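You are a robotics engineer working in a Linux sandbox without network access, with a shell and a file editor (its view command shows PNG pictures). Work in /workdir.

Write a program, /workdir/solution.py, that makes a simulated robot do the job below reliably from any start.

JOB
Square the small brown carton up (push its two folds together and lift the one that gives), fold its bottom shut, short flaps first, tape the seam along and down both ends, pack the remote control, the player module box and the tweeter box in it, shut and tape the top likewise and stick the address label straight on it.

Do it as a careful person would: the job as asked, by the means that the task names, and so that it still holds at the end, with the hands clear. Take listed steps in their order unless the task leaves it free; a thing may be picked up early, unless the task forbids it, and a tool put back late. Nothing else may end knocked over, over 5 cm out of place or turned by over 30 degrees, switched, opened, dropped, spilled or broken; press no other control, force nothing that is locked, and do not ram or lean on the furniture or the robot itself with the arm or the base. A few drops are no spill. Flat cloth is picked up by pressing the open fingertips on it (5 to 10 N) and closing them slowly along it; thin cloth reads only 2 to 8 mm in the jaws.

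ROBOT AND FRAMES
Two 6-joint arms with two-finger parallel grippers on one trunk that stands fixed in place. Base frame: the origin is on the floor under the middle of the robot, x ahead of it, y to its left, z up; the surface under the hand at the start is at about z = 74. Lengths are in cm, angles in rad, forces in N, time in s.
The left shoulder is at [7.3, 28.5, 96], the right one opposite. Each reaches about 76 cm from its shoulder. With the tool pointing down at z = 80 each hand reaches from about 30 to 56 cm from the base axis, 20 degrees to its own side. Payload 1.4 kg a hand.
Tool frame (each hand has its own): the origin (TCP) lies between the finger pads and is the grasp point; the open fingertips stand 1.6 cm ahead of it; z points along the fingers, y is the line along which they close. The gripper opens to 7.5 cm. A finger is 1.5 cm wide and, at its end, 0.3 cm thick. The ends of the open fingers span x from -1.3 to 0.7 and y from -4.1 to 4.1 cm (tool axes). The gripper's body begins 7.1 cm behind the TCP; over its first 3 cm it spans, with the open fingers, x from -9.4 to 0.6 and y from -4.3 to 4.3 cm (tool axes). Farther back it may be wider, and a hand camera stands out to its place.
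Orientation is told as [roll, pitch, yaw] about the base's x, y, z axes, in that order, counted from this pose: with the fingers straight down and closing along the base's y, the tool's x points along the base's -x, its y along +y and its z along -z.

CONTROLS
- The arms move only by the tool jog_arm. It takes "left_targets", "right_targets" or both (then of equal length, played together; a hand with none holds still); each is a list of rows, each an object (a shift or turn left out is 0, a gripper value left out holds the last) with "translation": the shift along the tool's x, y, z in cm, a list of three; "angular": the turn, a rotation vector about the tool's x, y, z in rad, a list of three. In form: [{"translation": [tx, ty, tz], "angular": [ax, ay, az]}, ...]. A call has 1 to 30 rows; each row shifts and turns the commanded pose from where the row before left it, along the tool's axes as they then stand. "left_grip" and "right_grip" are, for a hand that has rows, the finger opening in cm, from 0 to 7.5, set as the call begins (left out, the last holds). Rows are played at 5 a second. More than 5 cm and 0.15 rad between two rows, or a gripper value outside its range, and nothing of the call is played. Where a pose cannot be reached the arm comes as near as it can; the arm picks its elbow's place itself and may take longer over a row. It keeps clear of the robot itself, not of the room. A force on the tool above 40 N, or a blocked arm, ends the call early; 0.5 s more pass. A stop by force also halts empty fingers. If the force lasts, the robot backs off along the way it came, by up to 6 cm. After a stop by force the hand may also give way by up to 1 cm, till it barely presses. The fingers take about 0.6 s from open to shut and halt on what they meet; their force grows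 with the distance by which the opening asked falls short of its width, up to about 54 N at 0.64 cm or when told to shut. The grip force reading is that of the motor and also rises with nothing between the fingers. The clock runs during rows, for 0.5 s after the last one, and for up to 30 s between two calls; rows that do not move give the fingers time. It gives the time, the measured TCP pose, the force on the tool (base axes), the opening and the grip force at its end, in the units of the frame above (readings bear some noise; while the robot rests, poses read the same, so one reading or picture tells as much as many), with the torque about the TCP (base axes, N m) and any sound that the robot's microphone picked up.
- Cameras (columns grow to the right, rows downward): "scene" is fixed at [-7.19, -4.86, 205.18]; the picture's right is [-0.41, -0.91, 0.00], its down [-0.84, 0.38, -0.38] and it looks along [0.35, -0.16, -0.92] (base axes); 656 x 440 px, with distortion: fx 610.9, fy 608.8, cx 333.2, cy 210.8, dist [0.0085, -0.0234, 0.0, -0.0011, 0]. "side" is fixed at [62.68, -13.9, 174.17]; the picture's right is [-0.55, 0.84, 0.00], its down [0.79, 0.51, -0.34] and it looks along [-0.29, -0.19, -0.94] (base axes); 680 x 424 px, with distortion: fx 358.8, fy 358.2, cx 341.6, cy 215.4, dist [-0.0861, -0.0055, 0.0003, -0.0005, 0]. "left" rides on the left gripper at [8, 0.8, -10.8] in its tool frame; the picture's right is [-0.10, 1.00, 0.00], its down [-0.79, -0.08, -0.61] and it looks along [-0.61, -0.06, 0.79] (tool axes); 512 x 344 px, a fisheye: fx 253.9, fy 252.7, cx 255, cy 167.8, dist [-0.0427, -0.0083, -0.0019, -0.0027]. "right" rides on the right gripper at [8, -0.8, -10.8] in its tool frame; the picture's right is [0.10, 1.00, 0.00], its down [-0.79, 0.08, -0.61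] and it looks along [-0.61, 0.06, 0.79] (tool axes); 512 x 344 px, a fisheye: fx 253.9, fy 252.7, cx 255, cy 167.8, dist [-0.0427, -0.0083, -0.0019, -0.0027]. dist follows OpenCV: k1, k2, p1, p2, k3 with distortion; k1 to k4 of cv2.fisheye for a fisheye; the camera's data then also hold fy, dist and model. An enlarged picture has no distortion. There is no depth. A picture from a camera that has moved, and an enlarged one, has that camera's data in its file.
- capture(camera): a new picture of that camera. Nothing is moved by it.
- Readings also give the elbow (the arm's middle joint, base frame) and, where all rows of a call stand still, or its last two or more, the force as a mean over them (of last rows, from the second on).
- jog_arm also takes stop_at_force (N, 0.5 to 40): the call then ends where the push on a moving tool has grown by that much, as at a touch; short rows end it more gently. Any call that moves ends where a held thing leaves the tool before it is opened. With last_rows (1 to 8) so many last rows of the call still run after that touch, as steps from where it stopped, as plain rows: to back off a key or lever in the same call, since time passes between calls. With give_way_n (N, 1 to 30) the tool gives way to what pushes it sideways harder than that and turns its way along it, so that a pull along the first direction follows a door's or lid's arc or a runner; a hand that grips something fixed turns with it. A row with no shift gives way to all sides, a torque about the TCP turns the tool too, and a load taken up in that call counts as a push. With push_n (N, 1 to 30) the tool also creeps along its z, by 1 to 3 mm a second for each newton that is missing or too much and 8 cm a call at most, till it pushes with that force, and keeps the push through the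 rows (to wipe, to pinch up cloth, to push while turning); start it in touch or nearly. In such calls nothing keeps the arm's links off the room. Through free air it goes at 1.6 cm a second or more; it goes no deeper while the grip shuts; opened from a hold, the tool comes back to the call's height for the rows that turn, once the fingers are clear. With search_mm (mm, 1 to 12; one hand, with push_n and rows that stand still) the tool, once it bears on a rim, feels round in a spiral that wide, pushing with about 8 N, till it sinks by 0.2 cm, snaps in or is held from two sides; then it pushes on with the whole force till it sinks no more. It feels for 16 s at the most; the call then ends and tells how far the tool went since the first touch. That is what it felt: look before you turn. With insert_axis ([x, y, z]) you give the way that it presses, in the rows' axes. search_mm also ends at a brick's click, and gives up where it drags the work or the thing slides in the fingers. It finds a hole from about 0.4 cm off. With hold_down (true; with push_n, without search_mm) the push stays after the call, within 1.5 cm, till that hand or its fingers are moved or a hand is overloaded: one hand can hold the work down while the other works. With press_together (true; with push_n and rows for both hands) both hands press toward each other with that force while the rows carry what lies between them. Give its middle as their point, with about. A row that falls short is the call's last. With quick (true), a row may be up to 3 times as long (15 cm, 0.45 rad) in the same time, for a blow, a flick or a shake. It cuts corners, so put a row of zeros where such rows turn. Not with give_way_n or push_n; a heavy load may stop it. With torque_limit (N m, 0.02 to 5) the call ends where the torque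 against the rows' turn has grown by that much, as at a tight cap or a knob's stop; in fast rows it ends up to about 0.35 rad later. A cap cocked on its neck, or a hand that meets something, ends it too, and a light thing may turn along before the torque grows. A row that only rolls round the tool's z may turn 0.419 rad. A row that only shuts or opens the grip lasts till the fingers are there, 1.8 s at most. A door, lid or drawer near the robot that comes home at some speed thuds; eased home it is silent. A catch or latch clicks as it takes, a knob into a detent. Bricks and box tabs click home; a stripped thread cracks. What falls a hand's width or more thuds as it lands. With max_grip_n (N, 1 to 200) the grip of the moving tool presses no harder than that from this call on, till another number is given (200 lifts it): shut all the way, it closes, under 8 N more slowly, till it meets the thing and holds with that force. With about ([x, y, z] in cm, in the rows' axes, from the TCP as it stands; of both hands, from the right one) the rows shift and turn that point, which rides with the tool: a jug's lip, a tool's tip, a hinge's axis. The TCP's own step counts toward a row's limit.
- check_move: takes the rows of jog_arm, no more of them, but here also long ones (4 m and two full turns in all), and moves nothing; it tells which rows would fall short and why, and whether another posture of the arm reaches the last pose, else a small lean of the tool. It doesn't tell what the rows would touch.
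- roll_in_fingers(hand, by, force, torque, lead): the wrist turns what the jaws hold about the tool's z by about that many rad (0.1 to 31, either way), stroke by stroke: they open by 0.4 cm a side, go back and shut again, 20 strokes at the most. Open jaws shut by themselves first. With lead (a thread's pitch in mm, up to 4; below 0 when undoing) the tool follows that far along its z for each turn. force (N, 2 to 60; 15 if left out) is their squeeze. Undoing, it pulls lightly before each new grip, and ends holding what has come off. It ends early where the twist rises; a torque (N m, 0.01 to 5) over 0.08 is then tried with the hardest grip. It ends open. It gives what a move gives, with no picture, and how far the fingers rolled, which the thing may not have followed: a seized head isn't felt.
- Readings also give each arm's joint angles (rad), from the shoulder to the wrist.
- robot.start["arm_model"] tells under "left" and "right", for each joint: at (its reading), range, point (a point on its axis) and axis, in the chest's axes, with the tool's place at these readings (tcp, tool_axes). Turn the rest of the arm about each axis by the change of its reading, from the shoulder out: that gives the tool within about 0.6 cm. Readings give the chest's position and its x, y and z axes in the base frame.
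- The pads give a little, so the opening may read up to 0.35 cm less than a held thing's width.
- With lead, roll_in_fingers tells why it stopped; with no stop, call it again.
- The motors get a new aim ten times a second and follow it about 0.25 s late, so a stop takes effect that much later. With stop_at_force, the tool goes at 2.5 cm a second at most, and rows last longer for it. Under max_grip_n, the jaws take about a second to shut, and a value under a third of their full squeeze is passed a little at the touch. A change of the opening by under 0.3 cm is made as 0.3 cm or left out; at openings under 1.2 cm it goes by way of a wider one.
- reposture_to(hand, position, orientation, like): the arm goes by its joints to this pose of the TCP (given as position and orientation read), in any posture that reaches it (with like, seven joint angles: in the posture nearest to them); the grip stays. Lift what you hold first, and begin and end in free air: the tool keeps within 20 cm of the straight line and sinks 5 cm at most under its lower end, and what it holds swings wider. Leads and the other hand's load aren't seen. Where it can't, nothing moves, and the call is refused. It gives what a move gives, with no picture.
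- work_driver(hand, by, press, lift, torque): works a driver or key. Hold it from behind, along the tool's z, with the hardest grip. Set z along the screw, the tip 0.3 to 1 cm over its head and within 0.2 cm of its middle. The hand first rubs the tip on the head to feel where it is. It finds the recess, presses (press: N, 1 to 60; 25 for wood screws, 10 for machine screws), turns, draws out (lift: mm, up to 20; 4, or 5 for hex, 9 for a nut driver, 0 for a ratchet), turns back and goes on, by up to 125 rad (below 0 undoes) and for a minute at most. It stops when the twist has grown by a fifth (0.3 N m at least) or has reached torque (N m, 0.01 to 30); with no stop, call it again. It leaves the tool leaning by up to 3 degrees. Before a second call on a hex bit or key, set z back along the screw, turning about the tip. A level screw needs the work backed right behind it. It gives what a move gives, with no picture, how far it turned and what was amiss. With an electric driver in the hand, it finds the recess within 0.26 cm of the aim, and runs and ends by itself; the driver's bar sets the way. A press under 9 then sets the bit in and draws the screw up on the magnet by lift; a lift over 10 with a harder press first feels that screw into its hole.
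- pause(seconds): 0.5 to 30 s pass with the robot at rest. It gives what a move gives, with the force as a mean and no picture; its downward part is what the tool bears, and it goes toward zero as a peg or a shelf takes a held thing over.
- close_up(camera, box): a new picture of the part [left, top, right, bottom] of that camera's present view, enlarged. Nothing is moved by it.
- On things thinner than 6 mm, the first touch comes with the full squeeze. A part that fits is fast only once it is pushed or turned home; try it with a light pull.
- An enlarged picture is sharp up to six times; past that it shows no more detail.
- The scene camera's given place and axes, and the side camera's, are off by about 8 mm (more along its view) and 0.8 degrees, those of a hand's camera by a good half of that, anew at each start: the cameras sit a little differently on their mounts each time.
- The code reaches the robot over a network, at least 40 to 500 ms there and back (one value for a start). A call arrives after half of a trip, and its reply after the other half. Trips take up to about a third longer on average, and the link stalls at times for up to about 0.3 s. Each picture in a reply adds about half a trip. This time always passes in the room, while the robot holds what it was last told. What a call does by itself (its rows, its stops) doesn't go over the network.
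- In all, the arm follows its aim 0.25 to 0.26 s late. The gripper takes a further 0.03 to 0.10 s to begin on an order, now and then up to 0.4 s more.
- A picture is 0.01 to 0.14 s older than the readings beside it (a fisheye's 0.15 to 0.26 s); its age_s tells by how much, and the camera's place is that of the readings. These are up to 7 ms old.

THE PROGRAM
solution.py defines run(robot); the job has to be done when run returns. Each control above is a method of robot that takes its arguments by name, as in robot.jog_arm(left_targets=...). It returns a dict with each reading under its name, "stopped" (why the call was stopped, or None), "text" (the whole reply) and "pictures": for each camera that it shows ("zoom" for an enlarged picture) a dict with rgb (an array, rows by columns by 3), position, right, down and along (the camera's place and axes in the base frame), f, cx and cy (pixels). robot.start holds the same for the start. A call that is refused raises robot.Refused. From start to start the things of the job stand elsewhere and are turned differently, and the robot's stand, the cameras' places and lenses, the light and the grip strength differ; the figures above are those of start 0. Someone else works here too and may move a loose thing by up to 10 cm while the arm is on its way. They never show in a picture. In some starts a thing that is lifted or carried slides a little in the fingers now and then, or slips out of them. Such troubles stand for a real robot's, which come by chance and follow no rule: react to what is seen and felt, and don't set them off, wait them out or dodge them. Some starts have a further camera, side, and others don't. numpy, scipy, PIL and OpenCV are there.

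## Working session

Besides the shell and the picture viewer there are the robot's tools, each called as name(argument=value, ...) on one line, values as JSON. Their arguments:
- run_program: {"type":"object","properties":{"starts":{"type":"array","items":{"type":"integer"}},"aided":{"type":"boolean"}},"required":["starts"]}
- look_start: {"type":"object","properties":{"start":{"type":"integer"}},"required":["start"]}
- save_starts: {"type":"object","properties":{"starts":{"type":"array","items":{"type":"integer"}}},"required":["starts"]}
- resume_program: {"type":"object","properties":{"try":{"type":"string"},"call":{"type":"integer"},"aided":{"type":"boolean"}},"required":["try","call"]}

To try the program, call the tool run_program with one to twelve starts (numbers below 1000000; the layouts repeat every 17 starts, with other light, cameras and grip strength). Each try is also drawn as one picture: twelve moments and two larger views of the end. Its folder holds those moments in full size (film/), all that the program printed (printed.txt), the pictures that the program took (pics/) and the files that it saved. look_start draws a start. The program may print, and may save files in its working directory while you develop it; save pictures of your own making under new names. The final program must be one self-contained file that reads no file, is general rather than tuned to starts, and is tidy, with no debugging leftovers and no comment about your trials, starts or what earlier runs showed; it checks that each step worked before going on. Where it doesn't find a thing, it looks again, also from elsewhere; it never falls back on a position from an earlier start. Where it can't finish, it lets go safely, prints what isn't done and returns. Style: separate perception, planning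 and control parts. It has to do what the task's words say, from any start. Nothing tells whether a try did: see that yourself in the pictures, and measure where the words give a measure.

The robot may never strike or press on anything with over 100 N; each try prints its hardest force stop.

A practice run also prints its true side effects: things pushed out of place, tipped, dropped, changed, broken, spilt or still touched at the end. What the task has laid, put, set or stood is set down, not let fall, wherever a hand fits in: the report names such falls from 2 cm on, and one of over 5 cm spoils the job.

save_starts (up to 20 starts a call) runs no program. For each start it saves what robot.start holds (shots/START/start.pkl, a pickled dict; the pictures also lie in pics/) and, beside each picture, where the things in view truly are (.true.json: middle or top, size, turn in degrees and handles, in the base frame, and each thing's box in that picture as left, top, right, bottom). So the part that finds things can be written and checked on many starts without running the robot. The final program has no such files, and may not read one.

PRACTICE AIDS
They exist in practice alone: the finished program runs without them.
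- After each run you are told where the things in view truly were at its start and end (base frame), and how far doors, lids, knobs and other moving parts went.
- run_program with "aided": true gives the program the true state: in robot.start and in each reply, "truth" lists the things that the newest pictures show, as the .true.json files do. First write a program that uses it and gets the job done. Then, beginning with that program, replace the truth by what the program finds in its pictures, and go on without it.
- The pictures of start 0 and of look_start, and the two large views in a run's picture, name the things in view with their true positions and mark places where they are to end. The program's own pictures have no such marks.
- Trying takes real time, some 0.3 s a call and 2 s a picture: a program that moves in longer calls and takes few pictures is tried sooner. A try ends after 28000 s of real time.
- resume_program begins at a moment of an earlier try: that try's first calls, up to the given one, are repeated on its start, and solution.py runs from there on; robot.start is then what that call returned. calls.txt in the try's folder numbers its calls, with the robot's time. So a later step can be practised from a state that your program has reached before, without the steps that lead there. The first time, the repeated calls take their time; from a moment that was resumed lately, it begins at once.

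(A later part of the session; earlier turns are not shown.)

```bash
cd /workdir && wc -l src/*.py && cat solution.py
```

```text
   165 src/a_geometry.py
   315 src/b_models.py
   155 src/c1_pictures.py
   115 src/c2_search.py
   198 src/c3_fit.py
    69 src/c4_eyes.py
   237 src/c5_things.py
   199 src/d1_planning.py
   519 src/d2_plans.py
   220 src/d3_places.py
   236 src/e_control.py
   227 src/f_work.py
    35 src/g1_survey.py
    99 src/g2_things.py
   181 src/g3_carton.py
   181 src/g4_tape.py
    96 src/g5_pack.py
    52 src/h_run.py
  3299 total
import sys; sys.path.insert(0,'/workdir/dev')
from harness import *
G.abort=False; G.patience=6; G.tight=.3
def run(robot): auto(robot)
```

```bash
cd /workdir && cat src/g4_tape.py
```

```text
# =============================================================================
# The job: shutting and taping
# =============================================================================

# How the upper flaps come to rest when they are let go, after each step of shutting them.
RESTING_FLAPS = OPEN, (0., 1.1, 0., 1.1), (.5, 1.47, 0., 1.47), (.55, 1.5, .62, 1.5), (.85, 1.53, .85, 1.53), SHUT


def tuck(work):
    """Fold the short flaps in. The right hand stays on them; the stages of its plan are returned."""
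    arms, world = work.arms, work.world
    short = work.approach('carton', tucking)
    work.play(short, lower=.4)
    arms.push(short['fold'], 4.5)
    work.play(short, ease=.4)
    arms.move({RIGHT: short['leave'][RIGHT]}, .6)
    world.carton = replace(world.carton, shear=QUARTER)
    work.check_flaps({LEFT_END: 1.8, RIGHT_END: 1.08})
    holder = work.plan(holding(world.carton))
    for _ in range(3):
        arms.move(holder['ready'], grips={RIGHT: WIDE_OPEN})
        work.play(holder, fold=.35)
        work.expect({RIGHT_END: QUARTER})
        aside = apply(inverse(world.carton.foot) @ arms.pose(RIGHT), TIP)[0]
        if abs(aside) < .5:
            break
        displace(holder, RIGHT, at(rotate(world.carton.foot, -aside * X)))
    arms.move({LEFT: short['leave'][LEFT]}, .6)
    world.carton = world.carton.folded({LEFT_END: QUARTER})
    return holder


def crease(work, holder=None):
    """Bend the long flaps so far that they stay over the short ones."""
    arms, world = work.arms, work.world
    near = work.approach('carton', creasing, busy=bool(holder))
    work.play(near, reach=.5)
    pinch_flaps(work, CREASE_GRIP, LEFT)
    work.play(near, start=.6)
    if arms.miss(LEFT)[2] > 1.2:
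        raise Trouble('the near flap jams on a short one')
    if holder:
        work.play(holder, leave=.6)
    work.play(near, finish=.6)
    world.carton = world.carton.folded({NEAR: CREASED})
    far = work.approach('carton', creasing_far, busy=True)
    work.play(far, touch=.4)
    arms.push(near['brace'] | far['fold'], 5)
    arms.move(near['back'] | far['leave'], .5)
    arms.grip({LEFT: 2.5})
    work.play(near, leave=.6)
    seen = work.check_flaps(dict(enumerate(RESTING_FLAPS[3])))
    world.carton = world.carton.folded({FAR: seen[FAR]})


def shut(work):
    """Fold the long flaps flat. The left hand stays on them; the stages of its plan are returned."""
    arms, world, far = work.arms, work.world, None
    if world.carton.flaps[FAR] < NEARLY_SHUT:
        far = work.approach('carton', closing_far)
        work.play(far, touch=.4)
        arms.push(far['fold'], 4)
        arms.move({LEFT: far['leave'][LEFT]})
        world.carton = world.carton.folded({FAR: QUARTER})
    lid = work.approach('carton', pressing, busy=bool(far))
    work.play(lid, lower=.5)
    if world.carton.flaps[NEAR] < NEARLY_SHUT:
        arms.push(lid['fold'], 4.5)
    work.play(lid, press=.5)
    if norm(arms.miss(LEFT)[:2]) > 2.5 or not .1 < arms.miss(LEFT)[2] < 2:
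        raise Trouble('the long flaps do not lie flat')
    if far:
        arms.move({RIGHT: far['leave'][RIGHT]}, .7)
    work.check_flaps(dict(enumerate(SHUT)))
    return lid


def lies_at(place, goal):
    apart, turned = distance(place, goal)
    return apart < 2 and turned < .15


def shift_gun(work, plan, goal):
    arms = work.arms
    stages = work.approach(GUN, partial(plan, goal=goal))
    work.play(stages, lower=.4)
    arms.shut(30, RIGHT)
    if plan is righting:
        work.world.lost.add(GUN)
    arms.move({RIGHT: [raised(aim.pose, arms.miss(RIGHT)[2]) for aim in stages['slide'][RIGHT]]}, .4)
    work.world.places[GUN] = goal
    arms.grip({RIGHT: arms.opening(RIGHT) + 3})
    work.play(stages, leave=.5)


def ready_gun(work):
    """See to it that the gun lies hub up, near its home and off the work spot, so that it can be taken for taping."""
    world, zone = work.world, work_zone(work.spot)
    for _ in range(9):
        work.look(GUN)
        place = world.places[GUN]
        astray = distance(place, work.gun_stand)[0] > (3 if reaches_into(world, GUN, zone) else 11)
        if rest_of(GUN, place) != HUB_UP:
            shift_gun(work, righting, righting_place(work.calibration, world))
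        elif work.room(taking_gun(place), GUN) < .8 and not lies_at(place, stand := gun_stand(work.calibration, world, zone, place)):
            shift_gun(work, shifting_gun, stand)
            work.gun_stand = work.gun_stand if astray else stand
        elif astray:
            work.gun_stand = gun_stand(work.calibration, world, zone, work.gun_home)
            pick_up(work, RIGHT, GUN, taking_gun)
            put_down(work, RIGHT, work.gun_stand)
        else:
            return
    raise Trouble('the tape gun cannot be laid ready')


def line_up(work, strip):
    """Bring the roller in line with the seam, as far as the fixed cameras can tell."""
    arms, foot = work.arms, work.world.carton.foot
    work.play(strip, ready=.5)
    read = arms.pose(RIGHT) @ arms.loads[RIGHT].pose
    seen = fit_carried(work.world, GUN, read, work.eyes.zoom(origin(read), 22), work.calibration)
    aside = rotate(inverse(foot), origin(seen) - origin(read))[1]
    if abs(aside) > .6:
        displace(strip, RIGHT, at(rotate(foot, (.6 * np.sign(aside) - aside) * Y)))
        work.play(strip, ready=.5)


def lay_strip(work, lid):
    """Tape up the right end wall and along the seam past its middle. The left hand holds the lid until the tape does."""
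    arms, world = work.arms, work.world
    pick_up(work, RIGHT, GUN, taking_gun, busy=True)
    work.approach('carton', partial(taping, held=arms.loads[RIGHT].pose), busy=True)
    strip = work.plan(taping(world.carton, work.regard(RIGHT).pose))
    line_up(work, strip)
    arms.move({**strip['touch'], LEFT: lid['press'][LEFT] + lid['brace'][LEFT]}, .3)
    arms.move({**strip['climb'], LEFT: lid['brace'][LEFT] + lid['press'][LEFT]}, .25)
    before = world.carton.foot
    work.glance('carton')
    displace(strip, RIGHT, world.carton.foot @ inverse(before))
    arms.move({RIGHT: strip['climb'][RIGHT][-1:]}, .4)
    work.play(strip, press=.3)
    work.play(lid, leave=.6)
    work.play(strip, roll=.25, cut=.5)
    put_down(work, RIGHT, world.places[GUN])


def is_taped(work):
    world = work.world
    if not world.carton.is_shut:
        return False
    world.carton = world.carton.folded(dict(enumerate(SHUT)))
    pictures = work.peer(apply(world.carton.top, 7 * X), rotate(world.carton.foot, X + Z))
    work.sight('carton', pictures)
    return shows_tape(world.carton, pictures)


def seal(work):
    """Shut the upper mouth, from whatever state it is in, and tape the half of the seam that is on the right."""
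    world = work.world
    for _ in range(4):
        work.foresee(world.carton, *(world.carton.folded(dict(enumerate(flaps))) for flaps in RESTING_FLAPS))
        world.carton = read_flaps(world, work.judge())
        taped = is_taped(work)
        if not taped or reaches_into(world, GUN, work_zone(work.spot)):
            ready_gun(work)
        if taped:
            return
        if max(world.carton.flaps[:4]) < .3 and min(world.carton.flaps[4:]) < NEARLY_SHUT:
            true_up(work)
        else:
            centre(work)
        if world.carton.flaps[NEAR] < .3 or min(world.carton.flaps[flap] for flap in SHORT_FLAPS) < 1.22:
            spread(work, LONG_FLAPS)
            crease(work, tuck(work))
        elif world.carton.flaps[NEAR] < .7 and world.carton.flaps[FAR] < .4:
            crease(work)
        lay_strip(work, shut(work))
    raise Trouble('the tape does not stick all along')
```

```bash
cd /workdir && cat src/f_work.py src/h_run.py
```

```text
# =============================================================================
# The job: seeing, planning and moving put together
# =============================================================================

class Work:
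    def __init__(self, robot):
        self.calibration = Calibration()
        self.arms = Arms(robot, self.calibration)
        self.eyes = Eyes(robot, self.arms, self.calibration)
        self.world = World()
        self.spot = self.bed = self.gun_home = self.gun_stand = self.label_hold = None
        self.outcomes, self.immovable = [], set()

    def choose(self, ways, *without):
        """The numbers of the best ways, and their room. A single hand also keeps clear of the other one."""
        others = None if len(ways) == 2 else self.arms.balls(OTHER[next(iter(ways))])
        return choose(self.calibration, ways, self.world.obstacles(*without), others)

    def room(self, ways, *without):
        return choose(self.calibration, ways, self.world.obstacles(*without))[1]

    def plan(self, ways):
        """The stages of the best ways to work on the carton."""
        return chosen(ways, self.choose(ways, 'carton')[0])

    def approach(self, name, *plans, busy=False, enough=1.):
        """Take the hands to where the first plan with enough room begins, and see that the thing is still there.

        Returns the plan's stages. A hand that has no part in it makes way, unless it is busy.
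        """
        def made(plan):
            return plan(self.world.carton if name == 'carton' else self.world.places[name])

        for _ in range(5):
            rated = []
            for plan in plans:
                ways = made(plan)
                rated.append((*(self.choose(ways, name) if busy else choose(self.calibration, ways, self.world.obstacles(name))), plan))
                if rated[-1][1] > enough:
                    break
            numbers, room, plan = max(rated, key=lambda rating: rating[1])
            ways, before = made(plan), self.world.place(name)
            if room < .5 and not busy and not self.arms.loads and make_way(self, name, ways):
                continue
            if room < -1.5:
                raise Trouble(f'the hands have no room at the {name}')
            self.go_to(ways, numbers, busy)
            self.look(name, stay=busy)
            apart, turned = distance(before, self.world.place(name))
            if apart < 2.5 and turned < .25:
                stages = chosen(made(plan), numbers)
                if apart + 10 * turned > .7:
                    self.arms.move(stages['ready'])
                return stages
        raise Trouble(f'the {name} does not stay in its place')

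    def go_to(self, ways, numbers, busy=False):
        """Take the hands to the first poses of these ways."""
        goals = {hand: ways[hand].poses[number, 0] for hand, number in numbers.items()}
        grips = {hand: ways[hand].opening for hand in ways if hand not in self.arms.loads}
        if len(ways) == 1 and not busy:
            (hand, number), = numbers.items()
            arm = self.calibration.arm(hand)
            joints, swept = arm.solve(ways[hand].poses[number])[0], np.tile(np.pad(ways[hand].swept[::7], [(0, 0), (0, 1)]), 2)
            for coming in (joints[:1], np.linspace(self.arms.joints(hand), joints[0], 6)):
                needed = np.vstack([*arm.balls(np.vstack([coming, joints]), WIDE_OPEN), swept])
                if ball_gaps(self.arms.balls(OTHER[hand]), needed).min() < 6 + len(coming):
                    goals[OTHER[hand]] = self.view(OTHER[hand], origin(goals[hand]), 38, others=needed + [0, 0, 0, 4 + len(coming)] * 2)
                if self.routes(goals, grips):
                    break
        self.travel(goals, grips)

    def play(self, stages, **paces):
        for name, pace in paces.items():
            self.arms.move(stages[name], pace)

    def release(self, hand, place, opening):
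        """Open the jaws, and note where their load is left."""
        name = self.arms.loads.pop(hand).name
        self.world.held.discard(name)
        self.world.places[name] = place
        self.arms.aims[hand] = Aim(self.arms.aims[hand].pose)
        self.arms.grip({hand: opening})

    def regard(self, hand):
        """See how its load now lies in a hand."""
        load = self.arms.loads[hand]
        load.pose = fit_held(load.name, load.pose, *self.eyes.take(hand), self.calibration)
        return load

    def routes(self, goals, grips):
        """Clear routes of the hands to poses: one move for both if they can go together, else one for each, or none."""
        arms, obstacles = self.arms, self.world.obstacles()
        openings = {hand: max(arms.opening(hand), grips.get(hand, 0)) for hand in HANDS}

        def balls(hand, joints):
            return self.calibration.arm(hand).balls(joints, openings[hand], arms.load_balls(hand))

        def routed(hand, others):
            arm = self.calibration.arm(hand)
            goal = np.clip(arm.solve(goals[hand])[0], JOINT_LOW, JOINT_HIGH)
            return route(arm, arms.joints(hand), goal, openings[hand], arms.load_balls(hand), obstacles, balls(OTHER[hand], others))

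        for first in goals:
            second = OTHER[first]
            routes = {first: routed(first, arms.joints(second))}
            if routes[first] is not None and second in goals:
                routes[second] = routed(second, routes[first][-1])
            if any(way is None for way in routes.values()):
                continue
            if second in goals:
                together = in_step(routes)
                gaps = ball_gaps(*(balls(hand, np.linspace(way[:-1], way[1:], 20)) for hand, way in together.items())).min(-1)
                if gaps.min() > min(3, gaps[0, 0] - .3, gaps[-1, -1] - .3):
                    return [{hand: way[1:] for hand, way in together.items()}]
                if ball_gaps(balls(first, routes[first][-1]), balls(second, routes[second][0])).min() < min(2, gaps[-1, -1] - .3):
                    continue
            return [{hand: way[1:]} for hand, way in routes.items()]
        return []

    def travel(self, goals, grips=None):
        """Take the hands through free air to poses."""
        grips = grips or {}
        moves = self.routes(goals, grips)
        if not moves:
            raise Trouble('there is no clear way for the hands')
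        for ways in moves:
            self.arms.follow(ways, .55 if self.arms.loads.keys() & ways else 1., {hand: grips[hand] for hand in grips.keys() & ways})

    def view(self, hand, target, far, liking=lambda joints: 0, others=None):
        """A pose from which the hand's camera sees a point, clear of other balls or else of the other arm."""
        poses = viewing(target, far * np.array([.9, 1.05, 1.2, 1.5, 2]), span(.6, 1.5, .15),
                        bearing(hand, target) + span(-1.4, 1.4, .35), span(-1, 1, .5))
        joints = self.calibration.arm(hand).solve(poses)[0]
        eyes, screens = apply(poses, Calibration.LENS), self.world.obstacles('carton') + TRUNK
        hidden = np.mean([screens.hide(target + vec(aside, 0, 8), eyes) for aside in (-5, 0, 5)], 0)
        remote = np.maximum(norm(eyes - target) / far - 1.2, 0)
        ways = Ways(WIDE_OPEN, liking(joints) - stride(joints, self.arms.joints(hand)) / 80 - 6 * hidden - 12 * remote,
                    load=self.arms.load_balls(hand), slack=np.full(HAND_BALLS, -2.), look=[poses])
        others = self.arms.balls(OTHER[hand]) if others is None else others
        return poses[choose(self.calibration, {hand: ways}, self.world.obstacles(), others)[0][hand]]

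    def look_around(self, targets=None, far=38):
        """Pictures from all cameras, with those of the hands on a point each, by default on either side of the table."""
        targets = targets or {LEFT: apply(self.world.table, vec(20, 22)), RIGHT: apply(self.world.table, vec(88, 22))}
        left, arm = self.view(LEFT, targets[LEFT], far, others=np.array([[30, -50, 105, 22.] * 2])), self.calibration.arm(LEFT)
        right = self.view(RIGHT, targets[RIGHT], far, others=arm.balls(arm.solve(left)[0], WIDE_OPEN))
        self.travel({LEFT: left, RIGHT: right})
        return self.eyes.take(*HANDS, *self.eyes.fixed)

    def peer(self, target, direction):
        """Pictures of a point, with the right hand's camera in this direction from it."""
        def liking(joints):
            return 15 * unit(apply(tool_pose(RIGHT, joints), Calibration.LENS) - target) @ unit(direction)

        self.travel({RIGHT: self.view(RIGHT, target, 30, liking)})
        return self.eyes.watch(target, 25)

    def watch(self, name):
        middle = origin(self.world.carton.middle if name == 'carton' else self.world.places[name])
        return self.eyes.watch(middle, 25 if name == 'carton' else 20)

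    def sight(self, name, pictures, within=NEARBY):
        return recognise(self.world, name, pictures, self.calibration, within)

    def glance(self, name, within=NEARBY):
        return self.sight(name, self.watch(name), within)

    def review(self):
        """See whether any of the loose things has been moved."""
        pictures = self.eyes.take(*self.eyes.fixed)
        for name in (GUN, *GOODS):
            if name in self.world.places.keys() - self.world.held:
                self.sight(name, pictures)

    def look(self, name, stay=False):
        """See where a thing is now. Unless the hands have to stay, they look from elsewhere if need be."""
        if self.glance(name) or stay:
            return
        pictures = self.look_around(dict.fromkeys(HANDS, origin(self.world.place(name))), 32)
        if not self.sight(name, pictures):
            self.world.lost |= {name} & {GUN, *GOODS}
            self.seek(name, pictures)

    def seek(self, name, pictures):
        """Find a thing anywhere on the table, in these pictures or in further ones from other places."""
        tries = [{hand: apply(self.world.table, vec(52 + SIDE[hand] * aside, deep)) for hand in HANDS}
                 for aside, deep in ((25, 30), (10, 18), (40, 12))]
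        if not self.sight(name, pictures, ANYWHERE) and not any(self.sight(name, self.look_around(targets, 32), ANYWHERE) for targets in tries):
            raise Trouble(f'the {name} is nowhere to be seen')

    def foresee(self, *outcomes):
        """Note the states in which the next moves may leave the carton, the intended one first."""
        self.outcomes = outcomes

    def judge(self):
        """See which of the foreseen states the carton is in, and return the pictures that show it."""
        world, outcomes = self.world, self.outcomes or [self.world.carton]
        world.carton, target = outcomes[0], origin(outcomes[0].middle)
        pictures = self.eyes.watch(target, 25)
        for attempt in range(3):
            if attempt == 2:
                pictures = self.look_around(dict.fromkeys(HANDS, target))
            carton, estimate = find_carton(world, outcomes, pictures, self.calibration, (0, NEARBY + 4, ANYWHERE)[attempt])
            if estimate.support > .45 - .05 * attempt:
                world.carton, self.calibration.errors, self.outcomes = carton, estimate.errors, []
                return pictures
        raise Trouble('the carton is not as expected')

    def expect(self, angles):
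        """See where the carton is, now that these flaps are folded, and return the pictures that show it."""
        world = self.world
        world.carton, pictures = world.carton.folded(angles), self.watch('carton')
        if not recognise(world, 'carton', pictures, self.calibration):
            raise Trouble('the carton is not as expected')
        return pictures

    def check_flaps(self, angles):
        """See that the carton is in its place, with these flaps folded about so far, and return the angles that show."""
        world, pictures = self.world, self.expect(angles)
        seen = read_flaps(world, pictures)
        if any(seen.flaps[flap] < min(angle, QUARTER) - .3 for flap, angle in angles.items()):
            world.carton = seen
            raise Trouble('a flap does not fold')
        return seen.flaps


# =============================================================================
# The job: its steps in their order
# =============================================================================

def stand_clear(work):
    work.look_around(dict.fromkeys(HANDS, origin(work.world.carton.top)))


STEPS = (('find the things', survey),
         ('make room', make_room),
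         ('square the carton up', square_up),
         ('stand it bottom up', stand_up),
         ('shut the bottom and tape it from one end', seal),
         ('turn it end for end', turn_about),
         ('tape the bottom from the other end', seal),
         ('stand it on its bottom', stand_up),
         *((f'pack the {name}', partial(pack, name=name)) for name in BERTHS),
         ('shut the top and tape it from one end', seal),
         ('turn it end for end', turn_about),
         ('tape the top from the other end', seal),
         ('stick the label on', stick_label),
         ('take the hands clear', stand_clear))
ATTEMPTS = 7


def persist(work, step):
    """Do a step; after trouble, let go and take it up again. Returns the last trouble if it cannot be done."""
    work.immovable = set()
    for _ in range(ATTEMPTS):
        try:
            work.review()
            if work.outcomes:
                work.judge()
            step(work)
            return None
        except Trouble as trouble:
            last = trouble
        for _ in range(3):
            with suppress(Trouble):
                let_go(work)
                break
    return last


def run(robot):
    work = Work(robot)
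    for number, (_, step) in enumerate(STEPS):
        if trouble := persist(work, step):
            print(f'Stopped because {trouble}. Not done: ' + '; '.join(what for what, _ in STEPS[number:]) + '.')
            return
```

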